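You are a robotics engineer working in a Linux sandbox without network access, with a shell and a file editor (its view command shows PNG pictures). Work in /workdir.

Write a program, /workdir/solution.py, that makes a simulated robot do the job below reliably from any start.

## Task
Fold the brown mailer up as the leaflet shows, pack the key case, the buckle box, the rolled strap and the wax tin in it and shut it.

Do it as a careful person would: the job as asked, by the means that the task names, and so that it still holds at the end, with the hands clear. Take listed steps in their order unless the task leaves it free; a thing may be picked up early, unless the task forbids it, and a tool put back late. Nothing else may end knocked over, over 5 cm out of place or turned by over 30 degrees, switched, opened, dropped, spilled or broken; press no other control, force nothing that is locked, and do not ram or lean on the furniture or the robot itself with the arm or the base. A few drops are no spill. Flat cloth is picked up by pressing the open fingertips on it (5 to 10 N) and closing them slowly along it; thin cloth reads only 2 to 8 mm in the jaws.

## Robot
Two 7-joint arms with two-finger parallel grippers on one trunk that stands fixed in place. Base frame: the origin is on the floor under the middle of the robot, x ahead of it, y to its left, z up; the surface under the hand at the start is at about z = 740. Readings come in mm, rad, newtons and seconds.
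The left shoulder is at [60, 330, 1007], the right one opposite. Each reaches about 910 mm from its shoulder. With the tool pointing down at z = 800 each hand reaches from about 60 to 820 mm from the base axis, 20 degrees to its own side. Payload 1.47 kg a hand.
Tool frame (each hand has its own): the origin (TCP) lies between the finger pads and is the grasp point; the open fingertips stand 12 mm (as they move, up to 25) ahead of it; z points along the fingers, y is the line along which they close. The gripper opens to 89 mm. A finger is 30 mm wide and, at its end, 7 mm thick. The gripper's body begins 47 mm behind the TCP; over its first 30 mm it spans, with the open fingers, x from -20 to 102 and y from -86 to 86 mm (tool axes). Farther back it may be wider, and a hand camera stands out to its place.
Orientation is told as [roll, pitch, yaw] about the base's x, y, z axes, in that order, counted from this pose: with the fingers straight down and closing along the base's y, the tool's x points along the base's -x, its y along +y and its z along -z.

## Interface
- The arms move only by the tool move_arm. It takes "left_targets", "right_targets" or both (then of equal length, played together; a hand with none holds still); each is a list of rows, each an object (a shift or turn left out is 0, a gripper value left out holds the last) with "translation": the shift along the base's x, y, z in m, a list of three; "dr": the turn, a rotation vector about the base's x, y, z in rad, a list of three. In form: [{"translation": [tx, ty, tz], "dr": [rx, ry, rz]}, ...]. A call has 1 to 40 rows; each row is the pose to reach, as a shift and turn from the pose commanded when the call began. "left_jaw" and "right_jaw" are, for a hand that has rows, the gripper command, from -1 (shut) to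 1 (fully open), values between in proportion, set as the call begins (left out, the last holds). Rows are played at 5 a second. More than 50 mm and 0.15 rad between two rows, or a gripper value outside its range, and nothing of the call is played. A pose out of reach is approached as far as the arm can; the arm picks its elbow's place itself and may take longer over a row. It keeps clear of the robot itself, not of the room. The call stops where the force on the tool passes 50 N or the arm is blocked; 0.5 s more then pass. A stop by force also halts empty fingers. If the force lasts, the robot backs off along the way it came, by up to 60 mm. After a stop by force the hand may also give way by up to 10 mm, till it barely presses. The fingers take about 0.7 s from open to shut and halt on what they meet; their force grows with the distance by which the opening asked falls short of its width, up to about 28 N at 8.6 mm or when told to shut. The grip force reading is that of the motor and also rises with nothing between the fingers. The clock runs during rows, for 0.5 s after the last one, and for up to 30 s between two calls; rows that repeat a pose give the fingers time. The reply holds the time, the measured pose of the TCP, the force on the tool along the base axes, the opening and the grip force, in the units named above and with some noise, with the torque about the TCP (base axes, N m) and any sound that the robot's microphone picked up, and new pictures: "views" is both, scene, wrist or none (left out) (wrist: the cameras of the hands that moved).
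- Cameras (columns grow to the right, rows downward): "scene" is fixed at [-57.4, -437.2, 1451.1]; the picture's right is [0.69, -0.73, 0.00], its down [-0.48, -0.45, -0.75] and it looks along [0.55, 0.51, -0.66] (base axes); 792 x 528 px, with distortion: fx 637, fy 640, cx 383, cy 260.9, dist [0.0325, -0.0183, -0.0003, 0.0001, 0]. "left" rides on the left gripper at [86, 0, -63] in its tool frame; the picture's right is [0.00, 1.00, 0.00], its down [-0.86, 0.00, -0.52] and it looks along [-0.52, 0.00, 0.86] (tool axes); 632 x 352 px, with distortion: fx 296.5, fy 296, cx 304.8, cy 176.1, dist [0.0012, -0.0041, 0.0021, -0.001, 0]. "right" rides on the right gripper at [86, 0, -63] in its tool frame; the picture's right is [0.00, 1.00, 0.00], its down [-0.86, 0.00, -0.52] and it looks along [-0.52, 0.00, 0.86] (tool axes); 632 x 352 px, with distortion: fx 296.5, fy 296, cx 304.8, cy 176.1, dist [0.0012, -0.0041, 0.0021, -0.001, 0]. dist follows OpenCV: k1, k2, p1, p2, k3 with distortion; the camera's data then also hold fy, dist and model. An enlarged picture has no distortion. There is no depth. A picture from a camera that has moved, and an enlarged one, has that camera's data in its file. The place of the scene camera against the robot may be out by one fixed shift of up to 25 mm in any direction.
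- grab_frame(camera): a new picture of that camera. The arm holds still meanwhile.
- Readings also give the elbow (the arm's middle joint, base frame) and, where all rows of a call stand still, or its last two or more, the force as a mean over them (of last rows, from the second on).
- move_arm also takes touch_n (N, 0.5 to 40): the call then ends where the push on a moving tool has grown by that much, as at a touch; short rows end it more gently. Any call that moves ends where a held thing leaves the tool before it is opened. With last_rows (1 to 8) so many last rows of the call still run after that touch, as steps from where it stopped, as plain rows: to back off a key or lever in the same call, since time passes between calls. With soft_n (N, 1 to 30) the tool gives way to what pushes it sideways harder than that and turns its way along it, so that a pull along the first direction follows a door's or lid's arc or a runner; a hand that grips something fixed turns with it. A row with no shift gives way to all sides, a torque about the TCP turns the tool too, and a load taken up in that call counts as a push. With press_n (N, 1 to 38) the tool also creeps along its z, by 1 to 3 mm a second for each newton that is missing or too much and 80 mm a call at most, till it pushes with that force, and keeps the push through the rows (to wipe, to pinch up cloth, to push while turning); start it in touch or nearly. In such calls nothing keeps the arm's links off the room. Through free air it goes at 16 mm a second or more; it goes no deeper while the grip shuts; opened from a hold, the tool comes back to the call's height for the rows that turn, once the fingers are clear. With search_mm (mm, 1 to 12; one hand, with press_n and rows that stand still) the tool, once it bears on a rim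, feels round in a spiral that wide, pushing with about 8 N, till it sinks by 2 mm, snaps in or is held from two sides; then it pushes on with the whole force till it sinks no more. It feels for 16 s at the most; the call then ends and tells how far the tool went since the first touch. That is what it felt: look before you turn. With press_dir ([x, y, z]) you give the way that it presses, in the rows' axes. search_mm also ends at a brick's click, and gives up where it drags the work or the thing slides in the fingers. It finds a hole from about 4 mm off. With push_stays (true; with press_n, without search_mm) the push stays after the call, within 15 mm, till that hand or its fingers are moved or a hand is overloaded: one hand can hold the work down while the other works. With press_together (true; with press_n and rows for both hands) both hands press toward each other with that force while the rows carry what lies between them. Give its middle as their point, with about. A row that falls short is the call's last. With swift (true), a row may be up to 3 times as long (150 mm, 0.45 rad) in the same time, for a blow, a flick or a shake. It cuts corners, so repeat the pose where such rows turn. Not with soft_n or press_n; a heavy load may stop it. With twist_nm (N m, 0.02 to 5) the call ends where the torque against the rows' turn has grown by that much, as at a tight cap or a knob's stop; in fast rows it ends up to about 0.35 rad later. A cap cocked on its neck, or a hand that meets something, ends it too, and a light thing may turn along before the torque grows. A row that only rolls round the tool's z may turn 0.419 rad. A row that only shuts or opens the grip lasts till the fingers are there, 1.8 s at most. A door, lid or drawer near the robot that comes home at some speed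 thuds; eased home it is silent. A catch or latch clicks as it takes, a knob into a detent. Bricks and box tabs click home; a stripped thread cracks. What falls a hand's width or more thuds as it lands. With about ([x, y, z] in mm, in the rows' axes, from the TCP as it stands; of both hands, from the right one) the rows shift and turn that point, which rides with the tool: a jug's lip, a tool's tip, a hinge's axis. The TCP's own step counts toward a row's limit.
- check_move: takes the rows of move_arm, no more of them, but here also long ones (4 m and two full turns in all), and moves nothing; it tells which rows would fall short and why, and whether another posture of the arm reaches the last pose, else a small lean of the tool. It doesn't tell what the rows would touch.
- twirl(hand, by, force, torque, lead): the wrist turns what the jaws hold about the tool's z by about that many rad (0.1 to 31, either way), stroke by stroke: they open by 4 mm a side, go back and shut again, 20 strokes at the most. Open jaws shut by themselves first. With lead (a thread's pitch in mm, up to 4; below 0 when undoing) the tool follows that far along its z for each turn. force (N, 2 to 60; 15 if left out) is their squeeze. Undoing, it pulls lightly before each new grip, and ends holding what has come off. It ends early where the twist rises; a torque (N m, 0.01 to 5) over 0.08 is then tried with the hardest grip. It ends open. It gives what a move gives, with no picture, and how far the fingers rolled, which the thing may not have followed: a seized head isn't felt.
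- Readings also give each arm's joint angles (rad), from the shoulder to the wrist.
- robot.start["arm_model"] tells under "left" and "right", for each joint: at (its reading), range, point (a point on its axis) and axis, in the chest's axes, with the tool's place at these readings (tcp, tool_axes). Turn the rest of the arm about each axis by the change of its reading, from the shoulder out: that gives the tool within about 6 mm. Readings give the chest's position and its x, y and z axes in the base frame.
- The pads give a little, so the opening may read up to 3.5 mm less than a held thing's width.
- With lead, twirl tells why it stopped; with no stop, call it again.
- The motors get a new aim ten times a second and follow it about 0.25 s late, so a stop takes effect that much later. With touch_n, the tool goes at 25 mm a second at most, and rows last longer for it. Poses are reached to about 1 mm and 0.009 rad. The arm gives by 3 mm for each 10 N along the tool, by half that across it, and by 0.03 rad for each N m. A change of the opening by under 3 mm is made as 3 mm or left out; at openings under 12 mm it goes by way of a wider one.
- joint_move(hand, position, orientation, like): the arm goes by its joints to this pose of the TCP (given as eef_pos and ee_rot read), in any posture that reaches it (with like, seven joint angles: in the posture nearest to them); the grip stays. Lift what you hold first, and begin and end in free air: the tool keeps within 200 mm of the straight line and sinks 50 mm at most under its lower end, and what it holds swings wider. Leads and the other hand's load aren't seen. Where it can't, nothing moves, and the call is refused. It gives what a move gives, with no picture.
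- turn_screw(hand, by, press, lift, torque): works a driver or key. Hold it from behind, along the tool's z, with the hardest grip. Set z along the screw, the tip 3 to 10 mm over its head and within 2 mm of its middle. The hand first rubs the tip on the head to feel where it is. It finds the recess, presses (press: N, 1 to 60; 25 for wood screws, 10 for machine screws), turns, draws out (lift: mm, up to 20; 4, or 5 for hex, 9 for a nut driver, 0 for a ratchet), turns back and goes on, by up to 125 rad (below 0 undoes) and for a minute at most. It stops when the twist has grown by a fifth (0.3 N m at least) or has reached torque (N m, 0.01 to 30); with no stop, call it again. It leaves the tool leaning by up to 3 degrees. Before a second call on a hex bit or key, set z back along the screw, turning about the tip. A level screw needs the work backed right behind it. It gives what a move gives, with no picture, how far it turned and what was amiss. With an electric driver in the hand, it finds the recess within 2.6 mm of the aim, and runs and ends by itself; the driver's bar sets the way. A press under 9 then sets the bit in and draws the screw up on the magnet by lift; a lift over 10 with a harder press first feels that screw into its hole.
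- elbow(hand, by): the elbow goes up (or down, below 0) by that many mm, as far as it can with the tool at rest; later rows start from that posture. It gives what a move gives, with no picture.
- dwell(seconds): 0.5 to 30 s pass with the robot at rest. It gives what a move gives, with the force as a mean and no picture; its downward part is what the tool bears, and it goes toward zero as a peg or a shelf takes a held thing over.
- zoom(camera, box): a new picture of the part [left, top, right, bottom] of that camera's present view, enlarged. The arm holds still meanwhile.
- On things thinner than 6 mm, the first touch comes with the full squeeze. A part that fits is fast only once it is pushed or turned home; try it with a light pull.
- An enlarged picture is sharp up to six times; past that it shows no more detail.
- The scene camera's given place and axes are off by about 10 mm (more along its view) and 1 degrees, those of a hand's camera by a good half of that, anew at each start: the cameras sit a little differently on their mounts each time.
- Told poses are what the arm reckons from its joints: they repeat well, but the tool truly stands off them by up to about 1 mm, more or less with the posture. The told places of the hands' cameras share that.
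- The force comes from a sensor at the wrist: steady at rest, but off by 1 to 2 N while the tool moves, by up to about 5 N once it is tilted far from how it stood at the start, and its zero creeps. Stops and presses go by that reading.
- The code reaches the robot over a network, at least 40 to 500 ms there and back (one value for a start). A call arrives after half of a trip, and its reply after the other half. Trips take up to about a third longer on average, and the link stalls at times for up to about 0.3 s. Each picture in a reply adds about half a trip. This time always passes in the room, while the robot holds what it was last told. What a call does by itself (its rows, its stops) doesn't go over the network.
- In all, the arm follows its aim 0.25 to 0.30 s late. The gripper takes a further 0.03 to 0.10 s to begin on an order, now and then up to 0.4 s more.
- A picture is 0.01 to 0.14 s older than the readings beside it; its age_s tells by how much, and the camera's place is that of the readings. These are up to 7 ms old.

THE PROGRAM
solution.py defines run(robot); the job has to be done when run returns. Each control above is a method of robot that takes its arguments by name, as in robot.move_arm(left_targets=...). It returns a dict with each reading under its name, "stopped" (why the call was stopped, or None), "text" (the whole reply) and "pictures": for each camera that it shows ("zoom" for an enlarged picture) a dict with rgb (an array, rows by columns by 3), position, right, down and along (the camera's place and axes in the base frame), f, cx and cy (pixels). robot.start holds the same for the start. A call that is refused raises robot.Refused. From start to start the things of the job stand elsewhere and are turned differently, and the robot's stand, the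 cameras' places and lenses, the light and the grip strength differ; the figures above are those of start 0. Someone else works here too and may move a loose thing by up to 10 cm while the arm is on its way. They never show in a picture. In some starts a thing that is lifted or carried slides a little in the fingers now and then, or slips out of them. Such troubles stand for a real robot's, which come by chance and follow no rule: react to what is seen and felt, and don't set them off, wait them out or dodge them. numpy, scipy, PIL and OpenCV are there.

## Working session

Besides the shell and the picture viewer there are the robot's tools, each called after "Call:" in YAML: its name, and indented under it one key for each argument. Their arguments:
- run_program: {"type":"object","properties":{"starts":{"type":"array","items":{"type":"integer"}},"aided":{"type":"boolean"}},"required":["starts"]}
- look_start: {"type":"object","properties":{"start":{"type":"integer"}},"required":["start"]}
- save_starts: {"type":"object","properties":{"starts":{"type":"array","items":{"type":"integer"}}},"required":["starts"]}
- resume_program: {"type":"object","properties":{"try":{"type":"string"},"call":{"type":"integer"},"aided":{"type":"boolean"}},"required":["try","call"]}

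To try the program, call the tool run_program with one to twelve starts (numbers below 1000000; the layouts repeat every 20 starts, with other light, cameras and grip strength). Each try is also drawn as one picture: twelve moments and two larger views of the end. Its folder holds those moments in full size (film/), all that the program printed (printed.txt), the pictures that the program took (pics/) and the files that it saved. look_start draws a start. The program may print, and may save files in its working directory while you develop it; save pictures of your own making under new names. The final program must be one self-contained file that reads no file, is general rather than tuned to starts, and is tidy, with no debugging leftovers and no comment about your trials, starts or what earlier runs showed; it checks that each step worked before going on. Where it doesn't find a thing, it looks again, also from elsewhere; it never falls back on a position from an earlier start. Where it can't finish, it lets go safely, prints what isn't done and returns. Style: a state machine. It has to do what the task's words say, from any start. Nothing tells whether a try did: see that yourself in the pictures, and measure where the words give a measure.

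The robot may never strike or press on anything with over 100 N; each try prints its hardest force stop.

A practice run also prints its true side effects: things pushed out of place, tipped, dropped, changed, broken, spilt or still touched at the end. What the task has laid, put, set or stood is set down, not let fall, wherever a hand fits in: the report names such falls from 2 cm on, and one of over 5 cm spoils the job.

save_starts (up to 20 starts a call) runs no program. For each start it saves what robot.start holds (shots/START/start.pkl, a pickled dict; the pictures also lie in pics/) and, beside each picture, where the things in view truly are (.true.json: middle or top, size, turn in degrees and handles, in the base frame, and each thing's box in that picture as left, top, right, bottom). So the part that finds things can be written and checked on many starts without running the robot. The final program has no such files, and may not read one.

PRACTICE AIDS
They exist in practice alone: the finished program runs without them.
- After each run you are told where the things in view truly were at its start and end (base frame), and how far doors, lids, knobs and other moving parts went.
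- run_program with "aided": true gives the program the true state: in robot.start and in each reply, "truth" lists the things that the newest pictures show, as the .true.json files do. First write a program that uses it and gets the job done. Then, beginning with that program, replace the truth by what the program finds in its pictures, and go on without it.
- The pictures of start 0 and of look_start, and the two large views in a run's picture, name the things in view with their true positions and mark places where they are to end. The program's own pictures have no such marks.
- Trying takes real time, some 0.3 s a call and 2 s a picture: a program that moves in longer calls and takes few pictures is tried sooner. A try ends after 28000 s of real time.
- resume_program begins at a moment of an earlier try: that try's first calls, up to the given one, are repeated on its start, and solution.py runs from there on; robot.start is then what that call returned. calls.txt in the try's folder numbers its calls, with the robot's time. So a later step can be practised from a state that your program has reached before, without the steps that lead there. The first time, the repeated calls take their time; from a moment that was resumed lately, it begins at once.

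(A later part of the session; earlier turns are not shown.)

```bash
cd /workdir; cat dev/c2.py; cat dev/t11.py dev/t12.py; cat dev/mk.sh
```

```text
GOODS={ # length, width, height, set-down place (X, Y, yaw), pushed to Y, grip height
 'key case':(75,50,19,(15,-26,0),-58,4),
 'buckle box':(60,40,20,(-19,30,0),63,4),
 'rolled strap':(52,52,20,(28,14,-12),None,4),
 'wax tin':(44,44,18,(-24,5,0),None,8)}
def goods_grip(name):
    L,W,H,(x,y,yaw),to,low=GOODS[name]; p=np.interp(x,[-10,27],[0,17])
    return fingers(vec(0,0,low+15.5*sin(p)),lean(-X,p),-X,W)
def pack(robot,A,F,name,first):
    robot.tag=name.split()[-1]; L,W,H,(x,y,yaw),to,low=GOODS[name]; t=robot.things[name]
    heading=np.degrees(np.arctan2(t['centre'][1]+330,t['centre'][0]-60))
    a=t['yaw']; a-=180*np.round((a+180-heading-70)/180)
    I=level_pose(t['centre'][0],t['centre'][1],749,a); grip=goods_grip(name)
    D=F@level_pose(x,y,CARD,yaw); side=F@level_pose(min(x,0),-215,85,yaw)
    if first: A.swing_to(RIGHT,I@grip+Z*150,side@grip)
    A.move({RIGHT:[I@grip+Z*85,I@grip+Z*30]},jaws={RIGHT:W+20},hold=1)
    A.move({RIGHT:I@grip},step=10,hold=2); free=A.force(RIGHT)
    A.move({RIGHT:I@grip},jaws={RIGHT:0},hold=3)
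    A.move({RIGHT:I@grip+Z*35},step=10,hold=3,carrying=True); print('weight',free-A.force(RIGHT),A.opening(RIGHT),A.read(RIGHT,'finger_force'))
    A.move({RIGHT:[side@grip,D@grip+Z*82,D@grip+Z*10]},step=25,hold=2,carrying=True)
    A.move({RIGHT:D@grip-Z*3},step=1.5,touch_n=3,carrying=True); print('down',(A.pose(RIGHT).p-(D@grip).p)@F.R,A.force(RIGHT))
    at=A.pose(RIGHT)+Z*0.5
    A.move({RIGHT:at},jaws={RIGHT:W+5},hold=3)
    A.move({RIGHT:[at+Z*25,at+Z*90]},step=15)
    if to:
        way=np.sign(to); p=np.interp(x,[-16,15],[0,12])
        def pusher(y,z): return F@fingers(vec(max(x,-16),y-way*(W/2+15.5),z+15*sin(p)),lean(-X,p),Y,16)
        A.move({RIGHT:[F@Pose(vec(-30,0,130),(F.inverse()@at).R),F@Pose(vec(-30,0,130),(F.inverse()@pusher(0,0)).R),pusher(y-way*6,32)]},jaws={RIGHT:16},hold=1)
        A.move({RIGHT:pusher(y-way*6,6)},step=4,touch_n=5)
        A.move({RIGHT:[pusher(to,6)]},step=4,hold=2)
        A.move({RIGHT:[pusher(to-way*5,6),pusher(to-way*5,100)]},step=25)
    A.move({RIGHT:Pose(F(vec(-30,-215,130)),A.aim[RIGHT].R)},views='wrist')
    print(name,F.inverse()(robot.things[name]['centre']),robot.things[name]['yaw']-F.yaw)
def wing_grip(s,g,a=0,ln=15,up=0):
    b=X*cos(ln)+s*Y*sin(ln); name=HAND[s]+' wing'
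    return folded(name,{'back':89.4,'lid':a,name:g})@fingers(vec(213,s*125,1.5)+b*up,b,-s*Y)
def wings(robot,A,F):
    robot.tag='wings'
    def grip(s,*a): return F@wing_grip(s,*a)
    for s in HAND:
        A.swing_to(s,grip(s,0,0,15,50)+F.R@vec(0,s*40,0),grip(s,60))
    A.move({s:[grip(s,0,0,15,35),grip(s,0)] for s in HAND},jaws={LEFT:26,RIGHT:26},step=20,hold=1)
    A.move({s:grip(s,0) for s in HAND},jaws={LEFT:0,RIGHT:0},hold=3)
    for g0,g1 in((0,50),(50,100)):
        robot.expect(left_wing=g1,right_wing=g1)
        A.move({s:[grip(s,g) for g in sweep(g0,g1,5)] for s in HAND},hold=2)
    for s in HAND:
        A.move({s:grip(s,100)},jaws={s:12},hold=2)
        A.move({s:grip(s,100,0,2)},hold=1)
        A.move({s:grip(s,100,0,2)},jaws={s:0},hold=3)
    for a0,a1 in((0,20),(20,35),(35,45)):
        robot.expect(lid=a1)
        A.move({s:[grip(s,100,a,2)-Z*min(1,a/6) for a in sweep(a0,a1,3)] for s in HAND},hold=2,views='wrist')
    lid_down(robot,A,F)
def on_lid(a,u,y,camera,gap=0):
    T=folded('lid',{'back':89.4,'lid':a}); P=fingers(T(vec(127+u,y,-gap)),lean(X,np.interp(a,[45,70],[15,0])),camera); return P-support(P.R,T.R[:,2])
def lid_down(robot,A,F):
    def grip(s,*a): return F@wing_grip(s,*a)
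    def top(a,gap=0): return F@on_lid(a,95,30,-Y,gap)
    robot.expect(left_wing=90,right_wing=90)
    A.move({s:[grip(s,g,45,2)-Z for g in sweep(100,91,3)] for s in HAND},hold=1)
    for s in HAND:
        A.move({s:grip(s,91,45,2)},jaws={s:14},hold=3)
        A.move({s:[grip(s,90,45,2,28),grip(s,90,45,2,28)+F.R@vec(0,s*70,0),F@fingers(vec(-10,s*190,170),Z,X)]},step=15,hold=1)
        if s==LEFT:
            A.move({s:[top(42,35)+F.R@vec(0,130,20),top(42,35),top(42,5)]},jaws={s:0},step=20)
            A.move({s:[top(43),top(45)]},step=3,hold=2)
    robot.expect(lid=56,tuck=0)
    def down(a): return F@on_lid(a,np.interp(a,[45,57],[95,78]),30,-Y)
    A.move({LEFT:[down(a) for a in sweep(45,57,1)]},hold=3)
    robot.expect(lid=48)
    A.move({LEFT:[down(57)+F.R@vec(1,0,1)*d for d in (3,6,9,12,30)]},hold=2)
def tuck(robot,A,F):
    robot.tag='tuck'
    stop=fingers(vec(65.5+15.5-2,20,48),lean(Y,38),X)
    def tip(a,t,r=38,gap=0,load=0):
        T=folded('tuck',{'back':90,'lid':a,'tuck':t}); n=T.R[:,2]; R=fingers(vec(0,0,0),lean(-X,np.interp(a+t,[48,100,160],[-8,8,35])),Y).R
        return A.bearing(RIGHT,F@fingers(T(vec(252+r,0,-gap))-support(R,n),-R[:,2],Y),load*F.R@n)
    A.move({LEFT:[F@(stop+vec(12,30,70)),F@(stop+vec(12,0,0)),F@stop]},step=20)
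    def follow(way):
        for p,q in zip(way,way[1:]):
            robot.expect(lid=q[0],tuck=q[1]); p,q=vec(*p),vec(*q); W=[p+(q-p)*f for f in sweep(0,1,3/(abs(q-p)@[2,1,0,0]))]
            A.move({RIGHT:[tip(a,t,r,0,n) for a,t,r,n in W],LEFT:[A.bearing(LEFT,F@stop,-F.R@X*max(0,-n*cos(a+t)-1)) for a,t,r,n in W]},hold=2)
            T=folded('tuck',{'back':90,'lid':robot.angle('lid'),'tuck':robot.angle('tuck')}); G=robot.frame()
            print('   want',q,'r %.0f'%((G@T).inverse()(A.pose(RIGHT)(vec(0,0,24.6)))[0]-252),'N,f',-A.force(RIGHT)@(G@T).R[:,[2,0]])
    A.move({RIGHT:[tip(55,0,48,25)+F.R@vec(0,-160,10),tip(55,0,48,25),tip(55,0,48,2)]},jaws={RIGHT:0})
    follow([(55,0,48,0),(87,3,48,1.5),(87,36,48,7),(86.3,50,47,8),(84.5,65,44,9),(82,75,41,9)])
    A.move({RIGHT:[tip(84,t,44) for t in (60,45,30)]+[tip(a,20,46,8) for a in (80,70,60)],LEFT:F@stop},step=8,hold=5)
    follow([(60,20,48,0),(70,38,48,0.5),(75,55,46,4),(75,70,43,6),(70,85,41,7),(62,98,39,7),(58,108,38,7),(64,106,38,7),(70,102,38,6)])
    robot.expect(tuck=100)
    A.move({RIGHT:[tip(70,102,38,6),tip(70,102,38,30)]},step=5,hold=1,views='both')
    def top(a,gap=0): return F@on_lid(a,108,0,Y,gap)
    A.move({RIGHT:[tip(70,102,38,30)+Z*60,top(70,20),top(70,3)]},step=20)
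    robot.expect(lid=90,tuck=90)
    A.move({RIGHT:[top(a) for a in sweep(70,86,2)]},hold=2)
    A.move({RIGHT:[top(a) for a in sweep(86,92,0.5)]},hold=2)
    A.move({RIGHT:[top(90,10),top(90,80)],LEFT:[F@(stop+X*10),F@(stop+vec(10,60,80))]},step=15,views='both')
    A.dwell(10)
def run(robot):
    robot=Spy(robot); A=Arms(robot); F=robot.frame()
    A.move({RIGHT:Pose(F(vec(-60,-150,160)),A.aim[RIGHT].R)})
    G=level_pose(500,150,740,22)
    grip=fingers(vec(-64,-25,30),Z,Y); up=Z
    A.move({RIGHT:[F@(grip+up*110),F@(grip+up*50),F@grip]},jaws={RIGHT:26},step=20)
    A.move({RIGHT:F@grip},jaws={RIGHT:0},hold=3)
    A.move({RIGHT:[F.towards(G,f)@grip for f in sweep(0,1,0.1)]},step=10,hold=1)
    A.move({RIGHT:G@grip},jaws={RIGHT:16},hold=2)
    A.move({RIGHT:[G@(grip+up*70),G@(grip+vec(0,-170,200))],LEFT:[A.aim[LEFT]+Z*40,Pose(G(vec(20,200,260)),A.aim[LEFT].R)]})
    wings(robot,A,robot.frame(G))
    if robot.angle('lid')>35: tuck(robot,A,robot.frame())
def run(robot):
    robot=Spy(robot); A=Arms(robot); tuck(robot,A,robot.frame())
#!/bin/bash
cd /workdir; cat src/a_geom.py src/b_arms.py dev/dbg.py "$@" > solution.py
```

```bash
cd /workdir; cat dev/fake.py; cat dev/view.py; cat dev/lib0.py; cat dev/aim.py; ls runs/052_start11 runs/052_start11/film; ls pics | head -50
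```

```text
import sys,pickle,json,glob,os
G={}; exec(open('/workdir/solution.py').read(),G); globals().update({k:v for k,v in G.items() if k[:2]!='__'})
class Fake:
    fake=True
    class Refused(Exception): pass
    def __init__(s,n,log=None):
        s.start=pickle.load(open(f'/workdir/shots/{n}/start.pkl','rb')); D={}
        for f in glob.glob(f'/workdir/shots/{n}/pics/*.true.json'):
            for t in json.load(open(f))['things']: D[t['name']]=t
        s.start['truth']=list(D.values()); s.r=dict(s.start); s.r.pop('pictures')
        if log:
            e=log; s.r.update({k:v for k,v in e.items() if k in s.r}); s.r['truth']=[e['box']]+list({**{k:v for k,v in D.items() if 'mailer' not in k},**e['things']}.values())+[dict(name=k,now=v) for k,v in e['ang'].items()]
        s.m={h:ArmModel(s.start,h) for h in HAND}; s.q={h:np.array(s.r[HAND[h]+'_joint angles']) for h in HAND}
        s.start.update(s.r); s.cmd={h:Pose(s.r[HAND[h]+'_eef_pos'],Rotation.from_euler('xyz',s.r[HAND[h]+'_ee_rot']).as_matrix()@TOOL_DOWN) for h in HAND}; s.trace=[]
    want={}; tag=''; had=None; snaps=[]
    def snap(s,part=1.0):
        if s.had is None: s.had={t['name']:t['now'] for t in s.start['truth'] if 'now' in t}; s.had={tname(k):v for k,v in s.had.items()}
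        b=[t for t in s.r['truth'] if t['name']=='brown mailer'][0]; F=level_pose(b['centre'][0],b['centre'][1],740,b['yaw']+90).inverse()
        ang={k:v+(s.want.get(k,v)-v)*part for k,v in s.had.items()}
        if part==1.0: s.had=ang
        return ang,F
    def reply(s,text=''):
        ang,F=s.snap(); s.r['truth']=[t for t in s.r['truth'] if 'now' not in t]+[dict(name=k,now=v) for k,v in ang.items()]
        for h in HAND:
            n=HAND[h]; s.r[n+'_eef_pos']=s.cmd[h].p.tolist(); s.r[n+'_ee_rot']=Rotation.from_matrix(s.cmd[h].R@TOOL_DOWN).as_euler('xyz').tolist(); s.r[n+'_joint angles']=s.q[h].tolist()
        s.r['text']=text; return dict(s.r)
    def ik(s,h,goal):
        m=s.m[h]; q=s.q[h]
        for i in range(25):
            t,J=m.forward(q); e=np.append((goal.p-t.p)/300,Rotation.from_matrix(goal.R@t.R.T).as_rotvec())
            if np.linalg.norm(e)<1e-3: break
            d=J.T@np.linalg.solve(J@J.T+1e-3*np.eye(6),e); q=np.clip(q+d*min(1,.2/np.abs(d).max()),m.range[:,0],m.range[:,1])
        s.q[h]=q; return 300*np.linalg.norm(e)
    def move_arm(s,**k):
        text=''; P={h:[s.cmd[h]] for h in HAND}; s.calls=getattr(s,'calls',0)+1
        for h in HAND:
            rows=k.get(HAND[h]+'_targets')
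            if not rows: continue
            assert len(rows)<=40; p0=s.cmd[h]; prev=p0; n=len(rows)
            if HAND[h]+'_jaw' in k: s.r[HAND[h]+'_gripper_width']=(k[HAND[h]+'_jaw']+1)*44.5
            for i,r in enumerate(rows):
                g=Pose(p0.p+1000*np.array(r['translation']),Rotation.from_rotvec(r['dr']).as_matrix()@p0.R)
                assert np.linalg.norm(g.p-prev.p)<=50 and Rotation.from_matrix(g.R@prev.R.T).magnitude()<=.15,(i,g.p-prev.p,Rotation.from_matrix(g.R@prev.R.T).magnitude()); prev=g
                P[h].append(g); e=s.ik(h,g); s.trace.append((h,s.q[h].copy()))
                if e>3 and not text: text=f"{HAND[h]} hand out of reach row {i} by {e:.0f} q={np.round(s.q[h],2).tolist()}"
            s.cmd[h]=prev
        s.r['t']+=n*.2+.7
        for i in sorted(set(list(range(n,0,-max(1,n//5))))):
            ang,F=s.snap(i/n*0.99999); s.snaps.append((s.spy.n+1,s.tag,i,ang,[(F@P[h][min(i,len(P[h])-1)],s.r[HAND[h]+'_gripper_width']) for h in HAND]))
        return s.reply(text)
    def joint_move(s,hand,position,orientation,like):
        h=LEFT if hand=='left' else RIGHT; s.q[h]=np.array(like); s.cmd[h]=Pose(position,Rotation.from_euler('xyz',orientation).as_matrix()@TOOL_DOWN); e=s.ik(h,s.cmd[h]); s.r['t']+=6
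        return s.reply(f'{hand} hand out of reach {e:.0f}' if e>3 else '')
    def dwell(s,seconds): s.r['t']+=seconds; return s.reply()
    def zoom(s,**k): return dict(s.reply(),pictures={})
    grab_frame=zoom
if __name__=='__main__':
    log=None
    if len(sys.argv)>3: log={e['n']:e for e in pickle.load(open(sorted(glob.glob('/workdir/runs/%s*'%sys.argv[2]))[-1]+'/log.pkl','rb'))}[int(sys.argv[3])]
    os.makedirs('/workdir/fake',exist_ok=True); os.chdir('/workdir/fake')
    f=Fake(int(sys.argv[1]),log)
    oi=Spy.__init__
    def ni(s,r): oi(s,r); s.quiet=True; s.short=-5; r.spy=s
    Spy.__init__=ni
    Arms.bearing=lambda self,side,pose,force:pose
    G['run'](f)
    for h in HAND:
        Q=np.array([q for k,q in f.trace if k==h])
        if len(Q): print(HAND[h],'min',np.round(Q.min(0),1).tolist(),'max',np.round(Q.max(0),1).tolist())
    print('t',round(f.r['t']))
    if not os.environ.get('NOC'):
        V={'__name__':'v'}; exec(open('/workdir/dev/view.py').read(),V); worst={}; lim=float(os.environ.get('LIM',3))
        for n,tag,i,ang,H in f.snaps:
            W=worst.setdefault((n,tag),{})
            for nm,(T,w) in zip('LR',H):
                if T.p[2]<330:
                    for d,k,p in V['near'](T,w,ang,lim):
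                        key=(nm,k.rstrip('-1'),p.replace('left','l').replace('right','r')); W[key]=min(W.get(key,(99,0)),(float(d),i))
            if np.linalg.norm(H[0][0].p-H[1][0].p)<350:
                g=V['handgap'](*H[0],*H[1])
                if g[0]<15: key=('LR',g[1].rstrip('-1'),g[2].rstrip('-1')); W[key]=min(W.get(key,(99,0)),(float(g[0]),i))
        prev={}
        for (n,tag),W in worst.items():
            L=[f"{k[0]}.{k[1]}/{k[2]} {v[0]:.0f}@{v[1]}" for k,v in sorted(W.items(),key=lambda kv:kv[1]) if k[1]!='plate' or k[0]=='LR' or os.environ.get('PL') if k not in prev or abs(prev[k][0]-v[0])>.5]
            prev=W
            if L: print(n,tag,'; '.join(L[:7]))
    if os.environ.get('Q'):
        for h in os.environ['Q']:
            h={'L':'left','R':'right'}[h]; p=None
            for e in f.spy.log:
                q=np.round(e[h+'_joint angles'],1)
                if p is None or np.abs(q-p).max()>.35: print(h[0],e['n'],e['tag'],e['what'][:5],q.tolist()); p=q
import sys,glob,pickle
exec(open('/workdir/src/a_geom.py').read()); exec(open('/workdir/dev/dbg.py').read())
def boxmesh(lo,hi,T=Pose()):
    c=np.array([[x,y,z] for x in(lo[0],hi[0]) for y in(lo[1],hi[1]) for z in(lo[2],hi[2])],float)
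    return [T(c[list(f)]) for f in((0,1,3,2),(4,6,7,5),(0,4,5,1),(2,3,7,6),(0,2,6,4),(1,5,7,3))]
def bar(a,b,hx,hy):
    z=unit(b-a); y=unit(np.cross(z,X)) if abs(z[0])<.9 else Y; x=np.cross(y,z)
    return (vec(-hx,-hy,0),vec(hx,hy,np.linalg.norm(b-a)),Pose(a,np.column_stack([x,y,z])))
def handboxes(w):
    t=tip_reach(w); B={}
    ky=np.interp(w,[0,30,60,89],[46,62,74,80]); kz=np.interp(w,[0,30,60,89],[-52,-57,-65,-78])
    for s in(1,-1):
        f=lambda a,b:(min(s*a,s*b),max(s*a,s*b))
        y=f(w/2,w/2+7); B['plate%d'%s]=(vec(-15.5,y[0],t-42),vec(15.5,y[1],t),Pose())
        y=f(w/2+7,w/2+13); B['rib%d'%s]=(vec(-8.5,y[0],t-46),vec(8.5,y[1],t-8),Pose())
        B['link%d'%s]=bar(vec(0,s*(w/2+9),t-46),vec(0,s*ky,kz),9,8)
        B['knuck%d'%s]=bar(vec(0,s*ky,kz+5),vec(0,s*35,-88),9,8)
        B['inlink%d'%s]=bar(vec(0,s*(w/2+9),t-46),vec(0,s*20,-72),17,7)
    B['palm']=(vec(-22,-30,-80),vec(22,30,-50),Pose())
    B['body']=(vec(-37,-48,-150),vec(37,48,-80),Pose())
    B['blackbox']=(vec(-60,-25,-140),vec(-30,25,-80),Pose())
    B['camera']=bar(vec(86,0,-63),vec(99,0,-85),21,21)
    B['bracket']=bar(vec(90,0,-85),vec(35,0,-125),10,10)
    B['wrist']=(vec(-42,-42,-300),vec(42,42,-150),Pose())
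    return B
def panelpts(name,ang,d=4):
    o=np.array(PANELS[name][3],float); lo=o.min(0); hi=o.max(0)
    G=np.stack(np.meshgrid(np.arange(lo[0],hi[0],d),np.arange(lo[1],hi[1],d)),-1).reshape(-1,2)
    G=G[[cv2.pointPolygonTest(o.astype(np.float32),tuple(map(float,g)),False)>=0 for g in G]]
    E=np.concatenate([np.linspace(a,b,int(np.linalg.norm(b-a)/2)+2) for a,b in zip(o,np.roll(o,-1,0))])
    P=np.concatenate([G,E]); return np.c_[P,np.full(len(P),1.5)]
_pp={}
def sdf(P,b):
    q=b[2].inverse()(P); d=np.abs(q-(b[0]+b[1])/2)-(b[1]-b[0])/2
    return np.linalg.norm(np.maximum(d,0),axis=1)+np.minimum(d.max(1),0)
def near(T,w,ang,lim=8):
    out=[]; B=handboxes(w); Ti=T.inverse()
    for n in PANELS:
        if n not in _pp: _pp[n]=panelpts(n,ang)
        P=(Ti@folded(n,ang))(_pp[n]); ds={k:sdf(P,b).min()-1.5 for k,b in B.items()}
        for k,d in ds.items():
            if d<lim: out.append((round(d,1),k,n))
    for k,b in B.items():
        z=min(f[:,2].min() for f in boxmesh(b[0],b[1],T@b[2]))
        if z<lim: out.append((round(z,1),k,'table'))
    return sorted(out)
def handgap(T1,w1,T2,w2):
    best=(1e9,)
    for k,b in handboxes(w1).items():
        g=np.stack(np.meshgrid(*[np.linspace(b[0][i],b[1][i],5) for i in range(3)]),-1).reshape(-1,3); P=(T2.inverse()@T1@b[2])(g)
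        for k2,b2 in handboxes(w2).items(): best=min(best,(round(sdf(P,b2).min(),1),k,k2))
    return best
def render(ang,hands,views=('front','side','top'),S=420,s=1.0,at=(0,0,80),floor=Pose(),items=()):
    F=[]
    for n,(p,_,_,o) in PANELS.items():
        T=floor@folded(n,ang); o=np.array(o,float); col=(200,160,110) if 'ear' not in n else (225,140,80)
        if 'inner' in n or 'top' in n: col=(215,195,110)
        for z in(0,3): F.append((T(np.c_[o,np.full(len(o),z)]),col))
        for a,b in zip(o,np.roll(o,-1,0)): F.append((T([[*a,0],[*b,0],[*b,3],[*a,3]]),(120,90,50)))
    for T,w,col in hands:
        for k,b in handboxes(w).items(): F+=[(f,col) for f in boxmesh(b[0],b[1],T@b[2])]
    for T,sz in items: F+=[(f,(220,60,60)) for f in boxmesh(-sz/2,sz/2,T)]
    out=[]
    for v in views:
        r,u={'front':(-Y,Z),'side':(X,Z),'top':(-Y,X),'iso':(unit(vec(.6,-.8,0)),unit(vec(.45,.34,.8))),'iso2':(unit(vec(-.6,-.8,0)),unit(vec(.45,-.34,.8)))}[v]; u=unit(u-(u@r)*r); d=np.cross(u,r)
        im=np.full((S,S,3),245,np.uint8); zb=np.full((S,S),1e9)
        for P,col in F:
            q=P-np.array(at,float); uv=np.c_[S/2+s*q@r,S/2-s*q@u]; dep=q@d
            n=np.cross(P-P.mean(0),np.roll(P,-1,0)-P.mean(0)).sum(0); n/=np.linalg.norm(n)+1e-9
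            if abs(n@d)<1e-3: continue
            x0,y0=np.clip(np.floor(uv.min(0)).astype(int),0,S); x1,y1=np.clip(np.ceil(uv.max(0)).astype(int)+1,0,S)
            if x1<=x0 or y1<=y0: continue
            m=np.zeros((y1-y0,x1-x0),np.uint8); pp=np.round((uv-[x0,y0])*8).astype(np.int32); cv2.fillPoly(m,[pp],1,shift=3); cv2.polylines(m,[pp],True,2,shift=3)
            yy,xx=np.mgrid[y0:y1,x0:x1]; z=dep[0]-((xx-uv[0,0])/s*(n@r)-(yy-uv[0,1])/s*(n@u))/(n@d); z=np.clip(z,dep.min(),dep.max())
            k=(m>0)&(z<zb[y0:y1,x0:x1]); zb[y0:y1,x0:x1][k]=z[k]; sh=.65+.35*abs(n@unit(vec(.3,.5,.8)))
            im[y0:y1,x0:x1][k]=np.array(col)*sh; im[y0:y1,x0:x1][k&(m==2)]=np.array(col)*.45
        if v in('front','side'): y=int(S/2+s*at[2]); cv2.line(im,(0,y),(S,y),(0,120,0),1)
        cv2.putText(im,v,(4,S-6),0,.4,(0,0,0),1); out.append(im)
    return np.hstack(out)
def state(e):
    b=e['box']; F=level_pose(b['centre'][0],b['centre'][1],740,b['yaw']+90); H=[]
    for h,col in(('left',(110,140,230)),('right',(120,200,130))):
        T=F.inverse()@Pose(e[h+'_eef_pos'],Rotation.from_euler('xyz',e[h+'_ee_rot']).as_matrix()@TOOL_DOWN); H.append((T,e[h+'_gripper_width'],col))
    return F,H
if __name__=='__main__':
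    a=sys.argv[1:]; kw={}
    while a and '=' in a[0]: k,v=a.pop(0).split('='); kw[k]=v if k=='run' else eval(v) if k!='views' else v.split(',')
    r=str(kw.pop('run','')); run='/workdir/fake' if r=='f' else sorted(glob.glob('/workdir/runs/%s*'%r))[-1]; log={e['n']:e for e in pickle.load(open(run+'/log.pkl','rb'))}
    ims=[]
    for n in map(int,a):
        e=log[n]; F,H=state(e)
        print(n,e['tag'],{k:v for k,v in e['ang'].items() if abs(v)>1})
        for h,(T,w,c) in zip('LR',H): print('  ',h,'tip',T(vec(0,0,tip_reach(w))),[(float(d),k,p) for d,k,p in near(T,w,e['ang'],4)][:7])
        print('   gap',handgap(*H[0][:2],*H[1][:2]))
        it=[(F.inverse()@level_pose(*t['centre'],t['yaw']),np.array(t['size'])) for k,t in e['things'].items() if 'size' in t and 'centre' in t and len(t['size'])==3]
        im=render(e['ang'],H,items=it,**kw); cv2.putText(im,f"{n} {e['tag']}",(4,14),0,.5,(200,0,0),1); ims.append(im)
    per=max(1,1400//ims[0].shape[1])
    while len(ims)%per: ims.append(ims[0]*0)
    Image.fromarray(np.vstack([np.hstack(ims[i:i+per]) for i in range(0,len(ims),per)])).save('/workdir/pics/v.png')
import numpy as np, cv2, pickle
from scipy.spatial.transform import Rotation as Rot, Slerp
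from PIL import Image
np.set_printoptions(precision=1, suppress=True, linewidth=200)
R0=np.diag([-1.,1,-1])
def rx(a): return Rot.from_euler('x',a,degrees=True).as_matrix()
def ry(a): return Rot.from_euler('y',a,degrees=True).as_matrix()
def rz(a): return Rot.from_euler('z',a,degrees=True).as_matrix()
def V(*a): return np.array(a,float)
def rot_of(e): return Rot.from_euler('xyz',e).as_matrix()@R0
def split(h,p,R):
    ax=np.cross(V(0,0,-1),R[:,2]); n=np.linalg.norm(ax)
    sw=ax/max(n,1e-12)*np.arctan2(n,-R[2,2])
    Y=Rot.from_rotvec(-sw).as_matrix()@R@R0.T; yaw=np.arctan2(Y[1,0],Y[0,0])
    sg=1 if h=='left' else -1
    hd=np.arctan2(p[1]-330*sg,p[0]-60)
    return sw,hd+sg*((sg*(yaw-hd)+0.25)%(2*np.pi)-0.25)
class Bot:
    def __init__(s,robot):
        s.r=robot; s.last=robot.start; s.n=0
        s.cmd={h:(np.array(robot.start[h+'_eef_pos'],float),rot_of(robot.start[h+'_ee_rot'])) for h in('left','right')}
    def meas(s,h): return np.array(s.last[h+'_eef_pos'],float),rot_of(s.last[h+'_ee_rot'])
    def sync(s,h): s.cmd[h]=s.meas(h)
    def play(s,paths,jaws={},**kw):
        n=len(next(iter(paths.values())))
        for i in range(0,n,40):
            a=dict(kw)
            if i+40<n: a.pop('views',None)
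            for h,P in paths.items():
                p0,Q0=s.cmd[h]
                a[h+'_targets']=[{'translation':((p-p0)/1000).tolist(),'dr':Rot.from_matrix(Q@Q0.T).as_rotvec().tolist()} for p,Q in P[i:i+40]]
                if h in jaws: a[h+'_jaw']=float(np.clip(jaws[h]/89*2-1,-1,1))
            s.last=s.r.move_arm(**a); s.n+=1
            for l in s.last['text'].split('\n'):
                if 'reach' in l or 'short' in l or 'clear' in l: print('  !!',s.n,l)
            if s.last['stopped']:
                print('STOP',s.n,s.last['stopped'])
                for h in paths: s.sync(h)
                break
            for h,P in paths.items():
                s.cmd[h]=P[i:i+40][-1]
                if h+' hand out of reach' in s.last['text'] and np.linalg.norm(s.meas(h)[0]-s.cmd[h][0])>2: s.sync(h)
        return s.last
    def go(s,step=40,rstep=0.13,jaws={},hold=0,**kw):
        """left=/right= : list of (p,R) waypoints (same count)"""
        W={h:kw.pop(h) for h in('left','right') if h in kw}
        W={h:([w] if isinstance(w,tuple) else w) for h,w in W.items()}
        cur={h:s.cmd[h] for h in W}; paths={h:[] for h in W}
        for k in range(len(next(iter(W.values())))):
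            n=1
            tg={h:(np.array(W[h][k][0],float) if W[h][k][0] is not None else cur[h][0], W[h][k][1] if W[h][k][1] is not None else cur[h][1]) for h in W}
            dec={h:(split(h,*cur[h]),split(h,*tg[h])) for h in W}
            for h in W:
                (s0,y0),(s1,y1)=dec[h]
                n=max(n,int(np.ceil(np.linalg.norm(tg[h][0]-cur[h][0])/step-1e-6)),int(np.ceil(np.hypot(np.linalg.norm(s1-s0),y1-y0)/rstep-1e-6)))
            for h in W:
                (s0,y0),(s1,y1)=dec[h]
                for i in range(1,n+1):
                    f=i/n
                    paths[h].append((cur[h][0]+(tg[h][0]-cur[h][0])*f,Rot.from_rotvec(s0+(s1-s0)*f).as_matrix()@rz(np.degrees(y0+(y1-y0)*f))@R0))
            cur=tg
        for h in W: paths[h]+=[paths[h][-1]]*hold
        return s.play(paths,jaws,**kw)
    def zoom(s,cam,box,name):
        p=s.r.zoom(camera=cam,box=[int(b) for b in box])['pictures']['zoom']; s.n+=1
        Image.fromarray(p['rgb']).save(name+'.png'); pickle.dump(p,open(name+'.pkl','wb')); return p
    def grab(s,cam,name=None):
        r=s.r.grab_frame(camera=cam); s.n+=1; s.lastpic=r
        p=r['pictures'][cam]
        if name: Image.fromarray(p['rgb']).save(name+'.png'); pickle.dump(p,open(name+'.pkl','wb'))
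        return p
def project(p,P):
    d=np.asarray(P,float)-p['position']; z=d@p['along']; x=d@p['right']/z; y=d@p['down']/z
    if 'dist' in p:
        k1,k2,p1,p2,k3=p['dist']; r2=x*x+y*y; g=1+k1*r2+k2*r2**2+k3*r2**3
        x,y=x*g+2*p1*x*y+p2*(r2+2*x*x), y*g+p1*(r2+2*y*y)+2*p2*x*y
    return np.stack([p['f']*x+p['cx'],p.get('fy',p['f'])*y+p['cy']],-1)
def truth(r): return {t['name'].replace('brown mailer ',''):t for t in r.get('truth',[])}
def angs(r):
    T=truth(r); s=''
    if 'brown mailer' in T: t=T['brown mailer']; s=f"{t['centre']} yaw {t['yaw']} tilt {t['tilt']} | "
    return s+' '.join(f"{''.join(w[0] for w in k.split()).upper() if k!='lid' else 'LID'}={t['now']:.0f}" for k,t in T.items() if 'now' in t)
def show(b,tag):
    r=b.last
    M=getattr(b,'M',np.eye(3)); print(f"[{b.n}] t={r['t']:.0f} {tag}: L",np.array(r.get('left_mean force',r['left_force']))@M,'R',np.array(r.get('right_mean force',r['right_force']))@M,angs(r), [l for l in r['text'].split('\n') if 'sound' in l or 'heard' in l])
class Kin:
    def __init__(s,start,h):
        m=start['arm_model'][h]; s.h=h
        C=np.array(start['chest axes'],float).T; o=np.array(start['chest position'],float)
        s.at=np.array(m['at']); s.rng=np.array(m['range'])
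        s.pt=np.array(m['point'])@C.T+o; s.ax=np.array(m['axis'])@C.T; s.ax/=np.linalg.norm(s.ax,axis=1)[:,None]
        s.tcp=C@np.array(m['tcp'])+o; s.R=Rot.from_matrix(C@np.array(m['tool_axes']).T).as_matrix()
        s.K=np.array([[[0,-a[2],a[1]],[a[2],0,-a[0]],[-a[1],a[0],0]] for a in s.ax]); s.K2=s.K@s.K
    def fk(s,q):
        R=np.eye(3); t=np.zeros(3); P=np.zeros((7,3)); A=np.zeros((7,3)); d=q-s.at
        E=np.eye(3)+np.sin(d)[:,None,None]*s.K+(1-np.cos(d))[:,None,None]*s.K2
        for i in range(7):
            P[i]=R@s.pt[i]+t; A[i]=R@s.ax[i]
            t=t+R@(s.pt[i]-E[i]@s.pt[i]); R=R@E[i]
        return R@s.tcp+t,R@s.R,P,A
    def ik(s,p,Q,q,pref=None,it=60,margin=0.05):
        q=np.array(q,float); w=V(0,0,1,0,.3,0,0)
        for k in range(it):
            t,R,P,A=s.fk(q)
            e=np.concatenate([(p-t)/300,Rot.from_matrix(Q@R.T).as_rotvec()])
            J=np.concatenate([np.cross(A,t-P)/300,A],1).T
            Ji=J.T@np.linalg.inv(J@J.T+1e-4*np.eye(6))
            dq=Ji@e
            if pref is not None and k<it-8: dq+=(np.eye(7)-Ji@J)@(w*(pref-q))*0.7
            m=np.abs(dq).max()
            if m<1e-4: break
            q=np.clip(q+dq*min(1,.4/m),s.rng[:,0]+margin,s.rng[:,1]-margin)
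        t,R,P,A=s.fk(q)
        return q,np.linalg.norm(p-t)+300*Rot.from_matrix(Q@R.T).magnitude()
    def posture(s,p,Q):
        w=p-Q[:,2]*250-s.pt[0]; hd=np.arctan2(w[1],w[0])*s.ax[0,2]
        best=None
        for q7 in (-2,0,2):
            q,e=s.ik(p,Q,V(hd,0,0,1.4,0,1.3,q7),np.zeros(7))
            c=e+abs(q[2])+abs(q[4])
            if best is None or c<best[0]: best=(c,q,e)
        return best[1:]
def jmove(b,h,pose):
    if not hasattr(b,'kin'): b.kin={k:Kin(b.r.start,k) for k in('left','right')}
    q,e=b.kin[h].posture(*pose)
    t0=b.last['t']
    b.last=b.r.joint_move(hand=h,position=pose[0].tolist(),orientation=Rot.from_matrix(pose[1]@R0.T).as_euler('xyz').tolist(),like=q.tolist()); b.n+=1
    print('jmove',h,np.round(q,2).tolist(),round(e,1),b.last[h+'_joint angles'],b.last['stopped'],round(b.last['t']-t0,1))
    b.cmd[h]=pose if not b.last['stopped'] else b.meas(h)
def tipz(w): return float(np.interp(w,[0,20,30,45,60,70,80,89],[24.6,25.4,25.1,23.7,21.2,18.9,15.8,12.2]))
import sys,glob,pickle,numpy as np
run=sorted(glob.glob('/workdir/runs/%s*'%sys.argv[1]))[-1]; e={e['n']:e for e in pickle.load(open(run+'/log.pkl','rb'))}[int(sys.argv[2])]
print('AIM=',{h:(np.array(p).tolist(),np.array(R).tolist()) for h,(p,R) in e['cmd'].items()})
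print('''def take_aim(robot,A):
    if getattr(robot.r,'fake',0) is True: return
    for s,h in HAND.items(): A.aim[s]=robot.cmd[h]=Pose(AIM[h][0],np.array(AIM[h][1]))
''')
runs/052_start11:
calls.txt
film
film.png
log.pkl
pics
printed.txt
solution.py

runs/052_start11/film:
00_670s.png
01_670s.png
02_707s.png
03_707s.png
04_707s.png
05_738s.png
06_738s.png
07_748s.png
08_748s.png
09_748s.png
10_759s.png
11_759s.png
grip.png
leaf.png
m0.png
m1.png
m2.png
m3.png
ortho.png
over.png
v.png
```

View /workdir/start0/pics/000_scene.png

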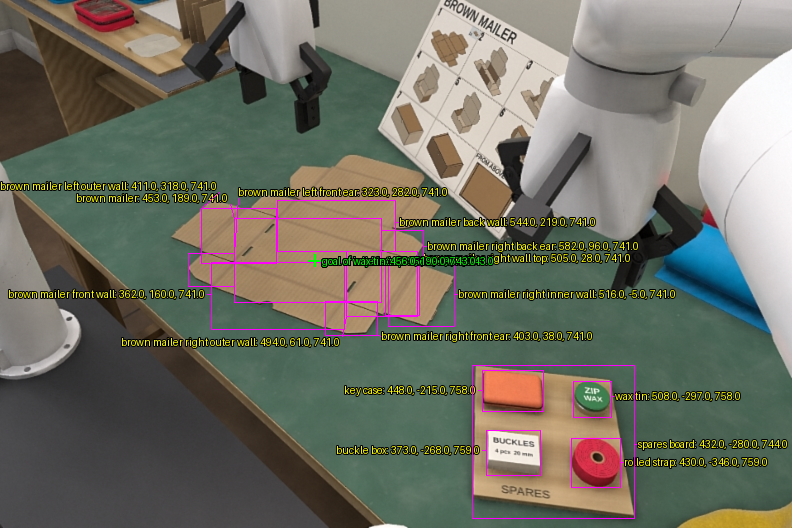

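View /workdir/pics/leaf.png

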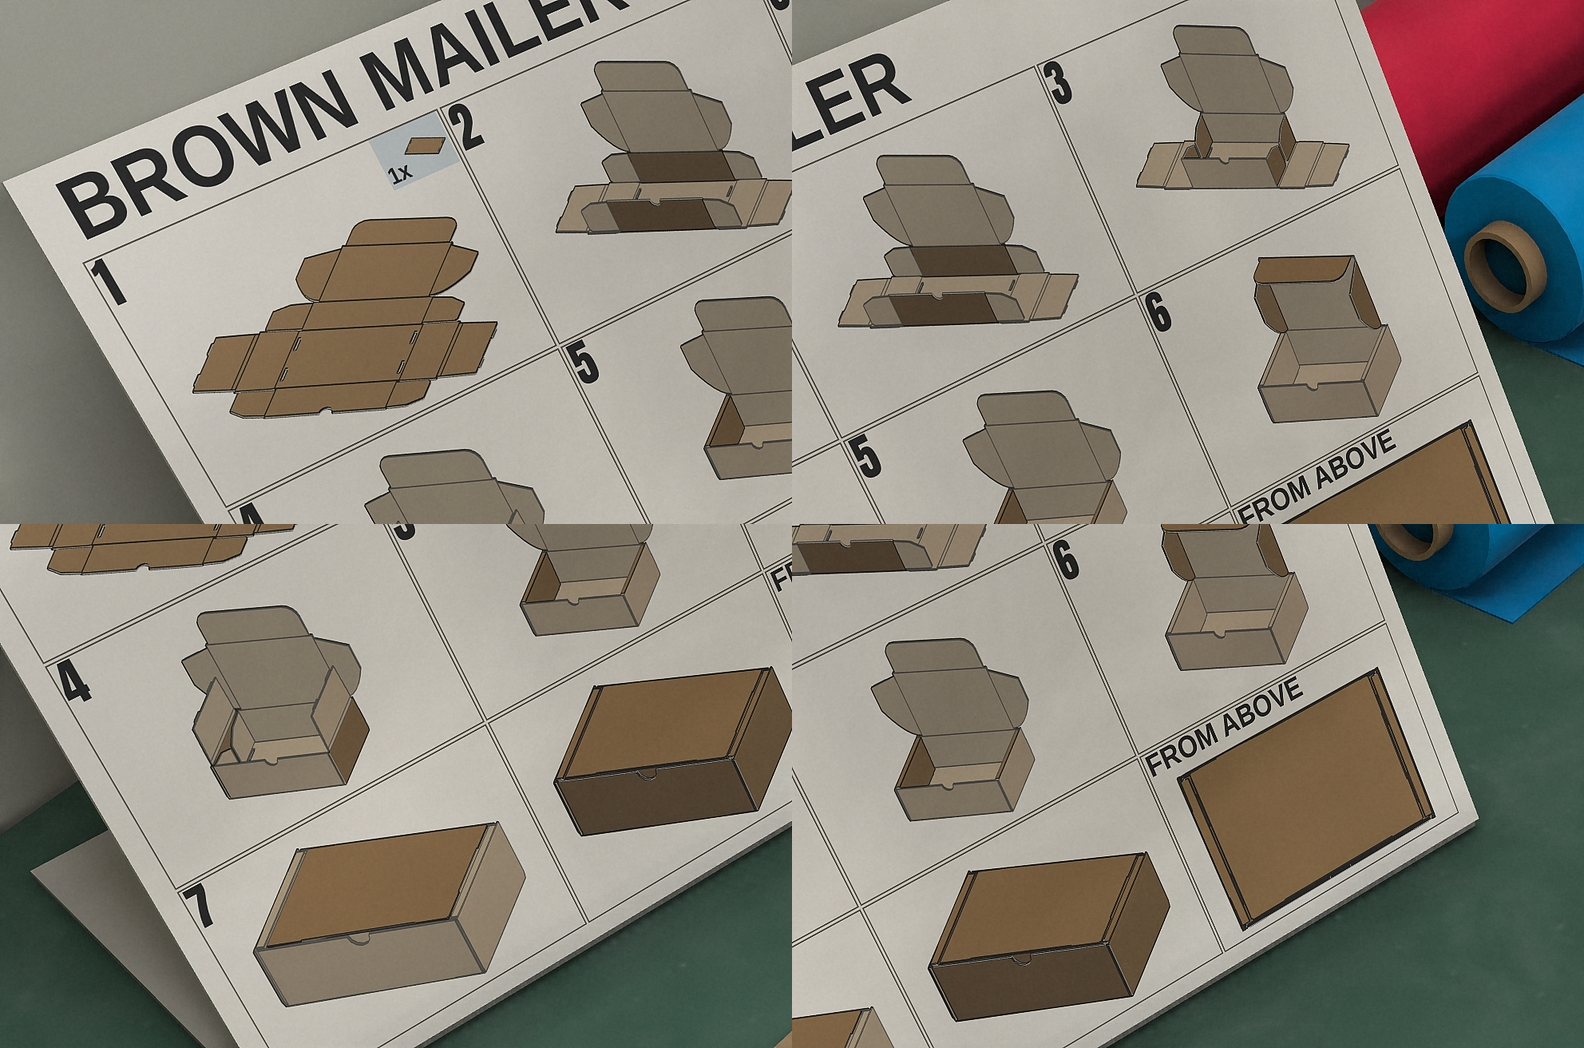

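View /workdir/runs/052_start11/film.png

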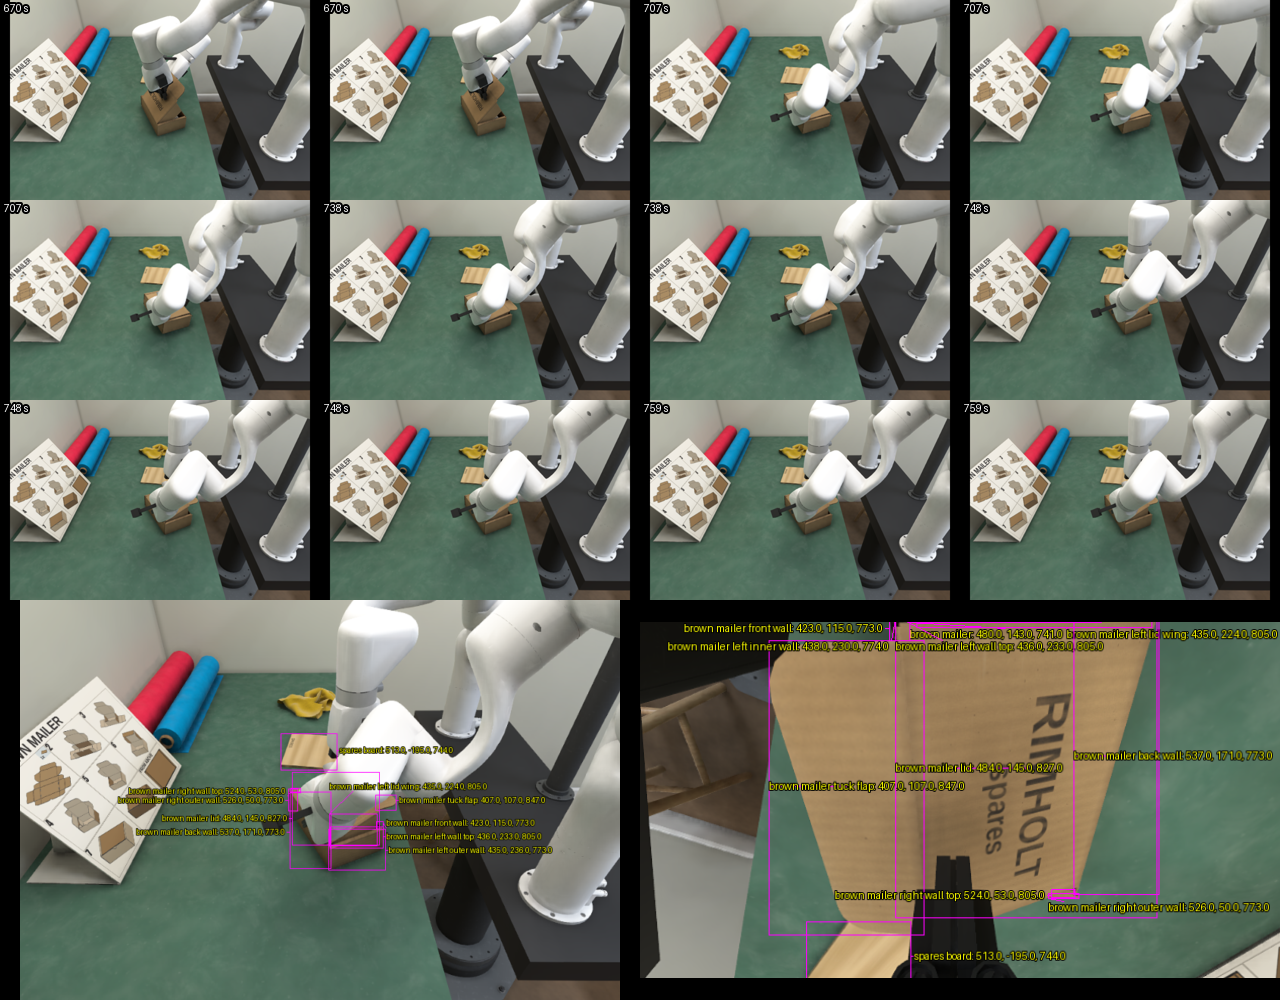

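```bash
cd /workdir; cat runs/052_start11/printed.txt | head -60; cat runs/049_start11/printed.txt | head -40; python3 -c "
import json,glob
for f in glob.glob('shots/0/pics/000_scene.true.json'):
    for t in json.load(open(f))['things']:
        if 'tuck' in t['name'] or t['name'] in('brown mailer','brown mailer lid') or 'goal' in t['name']: print(t)
"
```

```text
0 t685  L[-1 -0 -1]w0 R[-0 -0 -0]w14 (485,147,-0) 24/0 lid=67 LW=88 LT=87 back=91 RT=88 LO=90 RW=88 front=90 RO=90 RI=91
1 t689 tuck L[-1 -1 -1]w0 R[-0 -0 -0]w14 (484,146,-0) 24/0 
3 t699 tuck L[-2 -0 -1]w0 R[0 -0 1]w0 (484,146,2) 24/1 lid=86 tuck=3
   want [87.   3.  48.   1.5] r 45 N,f [1.1 0.2]
4 t702 tuck L[-1 -0 -1]w0 R[-3 0 5]w0 (486,147,6) 24/6 lid=88 tuck=28
   want [87. 36. 48.  7.] r 54 N,f [ 6.3 -0.6]
5 t705 tuck L[2 0 -0]w0 R[-5 -0 6]w0 (486,148,6) 25/5 tuck=42
   want [86.3 50.  47.   8. ] r 53 N,f [ 7.9 -0.7]
6 t707 tuck L[6 0 -1]w0 R[-9 -1 2]w0 (488,148,6) 25/6 tuck=53
   want [84.5 65.  44.   9. ] r 52 N,f [ 7.9 -4.6]
7 t709 tuck L[8 0 -1]w0 R[-10 -1 -0]w0 (490,148,6) 26/6 tuck=57
   want [82. 75. 41.  9.] r 47 N,f [ 7.5 -5.8]
8 t714 tuck L[-1 -1 -1]w0 R[-0 -0 -0]w0 (485,146,-0) 26/0 lid=74 tuck=28
   want [70.  38.  48.   0.5] r 45 N,f [-0.1 -0.3]
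10 t721 tuck L[0 -1 -1]w0 R[-1 0 1]w0 (485,146,-0) 26/0 lid=81 tuck=34
   want [75. 55. 46.  4.] r 43 N,f [ 1.1 -0.8]
11 t723 tuck L[1 -0 0]w0 R[-1 0 1]w0 (484,145,-0) 26/0 lid=86
   want [75. 70. 43.  6.] r 29 N,f [ 1.5 -0.8]
12 t726 tuck L[0 -0 -1]w0 R[-2 -0 1]w0 (483,145,-0) 26/0 tuck=30
   want [70. 85. 41.  7.] r 13 N,f [ 1.4 -1.1]
13 t729 tuck L[-1 -0 -1]w0 R[-1 -0 0]w0 (482,144,-0) 26/0 lid=82 tuck=28
   want [62. 98. 39.  7.] r 1 N,f [ 0.2 -0.6]
14 t731 tuck L[-1 -1 -1]w0 R[-1 -0 -0]w0 (482,144,-0) 26/0 lid=78
   want [ 58. 108.  38.   7.] r -7 N,f [ 0.1 -0.6]
15 t733 tuck L[-1 -1 -1]w0 R[1 -1 1]w0 (482,144,-0) 26/0 lid=84
   want [ 64. 106.  38.   7.] r -5 N,f [0.9 1. ]
16 t735 tuck L[-1 -1 -1]w0 R[-0 -1 7]w0 (482,144,-0) 26/0 lid=88 tuck=25
   want [ 70. 102.  38.   6.] r -3 N,f [6.8 2.6]
17 t738 tuck L[-1 -1 -1]w0 R[-0 -0 0]w0 (482,144,-0) 26/0 lid=83 LI=92
18 t740 tuck L[-1 -1 -1]w0 R[-0 -0 0]w0 (482,144,-0) 26/0 lid=67
19 t743 tuck L[-1 -1 -1]w0 R[0 -1 1]w0 (482,144,-0) 26/0 lid=84
20 t746 tuck L[-1 -1 -1]w0 R[1 -0 6]w0 (482,144,-0) 26/0 lid=88
21 t748 tuck L[-1 -1 -1]w0 R[-0 -0 -0]w0 (480,143,-0) 26/0 lid=68 LBE=90
0 t656  L[-1 -1 2]w3 R[-0 0 0]w3 (503,151,-0) 22/0 LW=100 RW=100 LT=87 RT=88 LI=92 RI=91 LO=90 RO=90 lid=42 front=90
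1 t657  L[-1 -1 0]w3 R[-0 -0 -0]w3 (503,151,0) 22/0 LW=90 RW=91
2 t659  L[-1 -0 -1]w14 R[-0 -0 0]w3 (503,151,0) 22/0 LW=88
3 t662  L[-1 -0 -1]w14 R[-0 -0 0]w3 (503,151,0) 22/0 back=91
5 t669  L[0 -1 1]w0 R[-1 0 -0]w3 (503,151,-0) 22/0 
6 t670  L[-0 -1 1]w0 R[-0 -0 -0]w14 (503,151,-0) 22/0 RW=88
7 t674  L[-1 -1 0]w0 R[-0 -0 -0]w14 (499,150,-0) 23/0 lid=40
8 t680  L[0 -1 2]w0 R[-0 -0 -0]w14 (485,147,-0) 24/0 LW=89 RW=89 lid=84
9 t685  L[-1 -0 -1]w0 R[-0 -0 -0]w14 (485,147,-0) 24/0 lid=67
12 t689 tuck L[3 0 14]w0 R[-0 0 0]w14 (485,147,-0) 24/0 
13 t691 tuck L[-1 -1 -1]w0 R[-0 -0 0]w14 (474,142,-0) 24/0 lid=62 STOP stopped in row 3 (left hand): the force on the tool passed its limit at 50 N (the readings are from after the 
14 t695 tuck L[-1 -0 -1]w0 R[-0 -0 -0]w0 (474,142,-0) 24/0  right hand SHORT: row 18 (row 18: the arm would meet the other arm; short by 16.0 mm and 0.0 rad)
15 t696 tuck L[-1 -0 -1]w0 R[-0 -0 -0]w0 (474,142,-0) 24/0  right hand SHORT: row 1 (row 1: the arm would meet the other arm; short by 33.0 mm and 0.017 rad)
Traceback (most recent call last):
  File "solution.py", line 674, in run
    if robot.angle('lid')>35: tuck(robot,A,robot.frame())
                              ~~~~^^^^^^^^^^^^^^^^^^^^^^^
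  File "solution.py", line 656, in tuck
    A.move({RIGHT:[tip(a0+(a1-a0)*f,t0+(t1-t0)*f,load=np.interp(t0+(t1-t0)*f,[0,30],[1,5])) for f in sweep(0,1,4/(abs(a1-a0)*2+abs(t1-t0)))]},hold=2)
    ~~~~~~^^^^^^^^^^^^^^^^^^^^^^^^^^^^^^^^^^^^^^^^^^^^^^^^^^^^^^^^^^^^^^^^^^^^^^^^^^^^^^^^^^^^^^^^^^^^^^^^^^^^^^^^^^^^^^^^^^^^^^^^^^^^^^^^^^^^^^^^^^^
  File "solution.py", line 276, in move
    self.play({side: way[first:first + self.ROWS] for side, way in rows.items()}, jaws or {}, options)
    ~~~~~~~~~^^^^^^^^^^^^^^^^^^^^^^^^^^^^^^^^^^^^^^^^^^^^^^^^^^^^^^^^^^^^^^^^^^^^^^^^^^^^^^^^^^^^^^^^^
  File "solution.py", line 299, in play
    self.last = self.robot.move_arm(**call)
                ~~~~~~~~~~~~~~~~~~~^^^^^^^^
  File "solution.py", line 354, in g
    if s.short>=2: raise RuntimeError('short twice')
                   ^^^^^^^^^^^^^^^^^^^^^^^^^^^^^^^^^
RuntimeError: short twice
{'name': 'brown mailer', 'centre': [453.0, 189.0, 741.0], 'size': [206.0, 128.0, 3.0], 'yaw': -72.0, 'tilt': 0, 'foot_top_z': [740.0, 743.0], 'box': [234, 218, 381, 302]}
```

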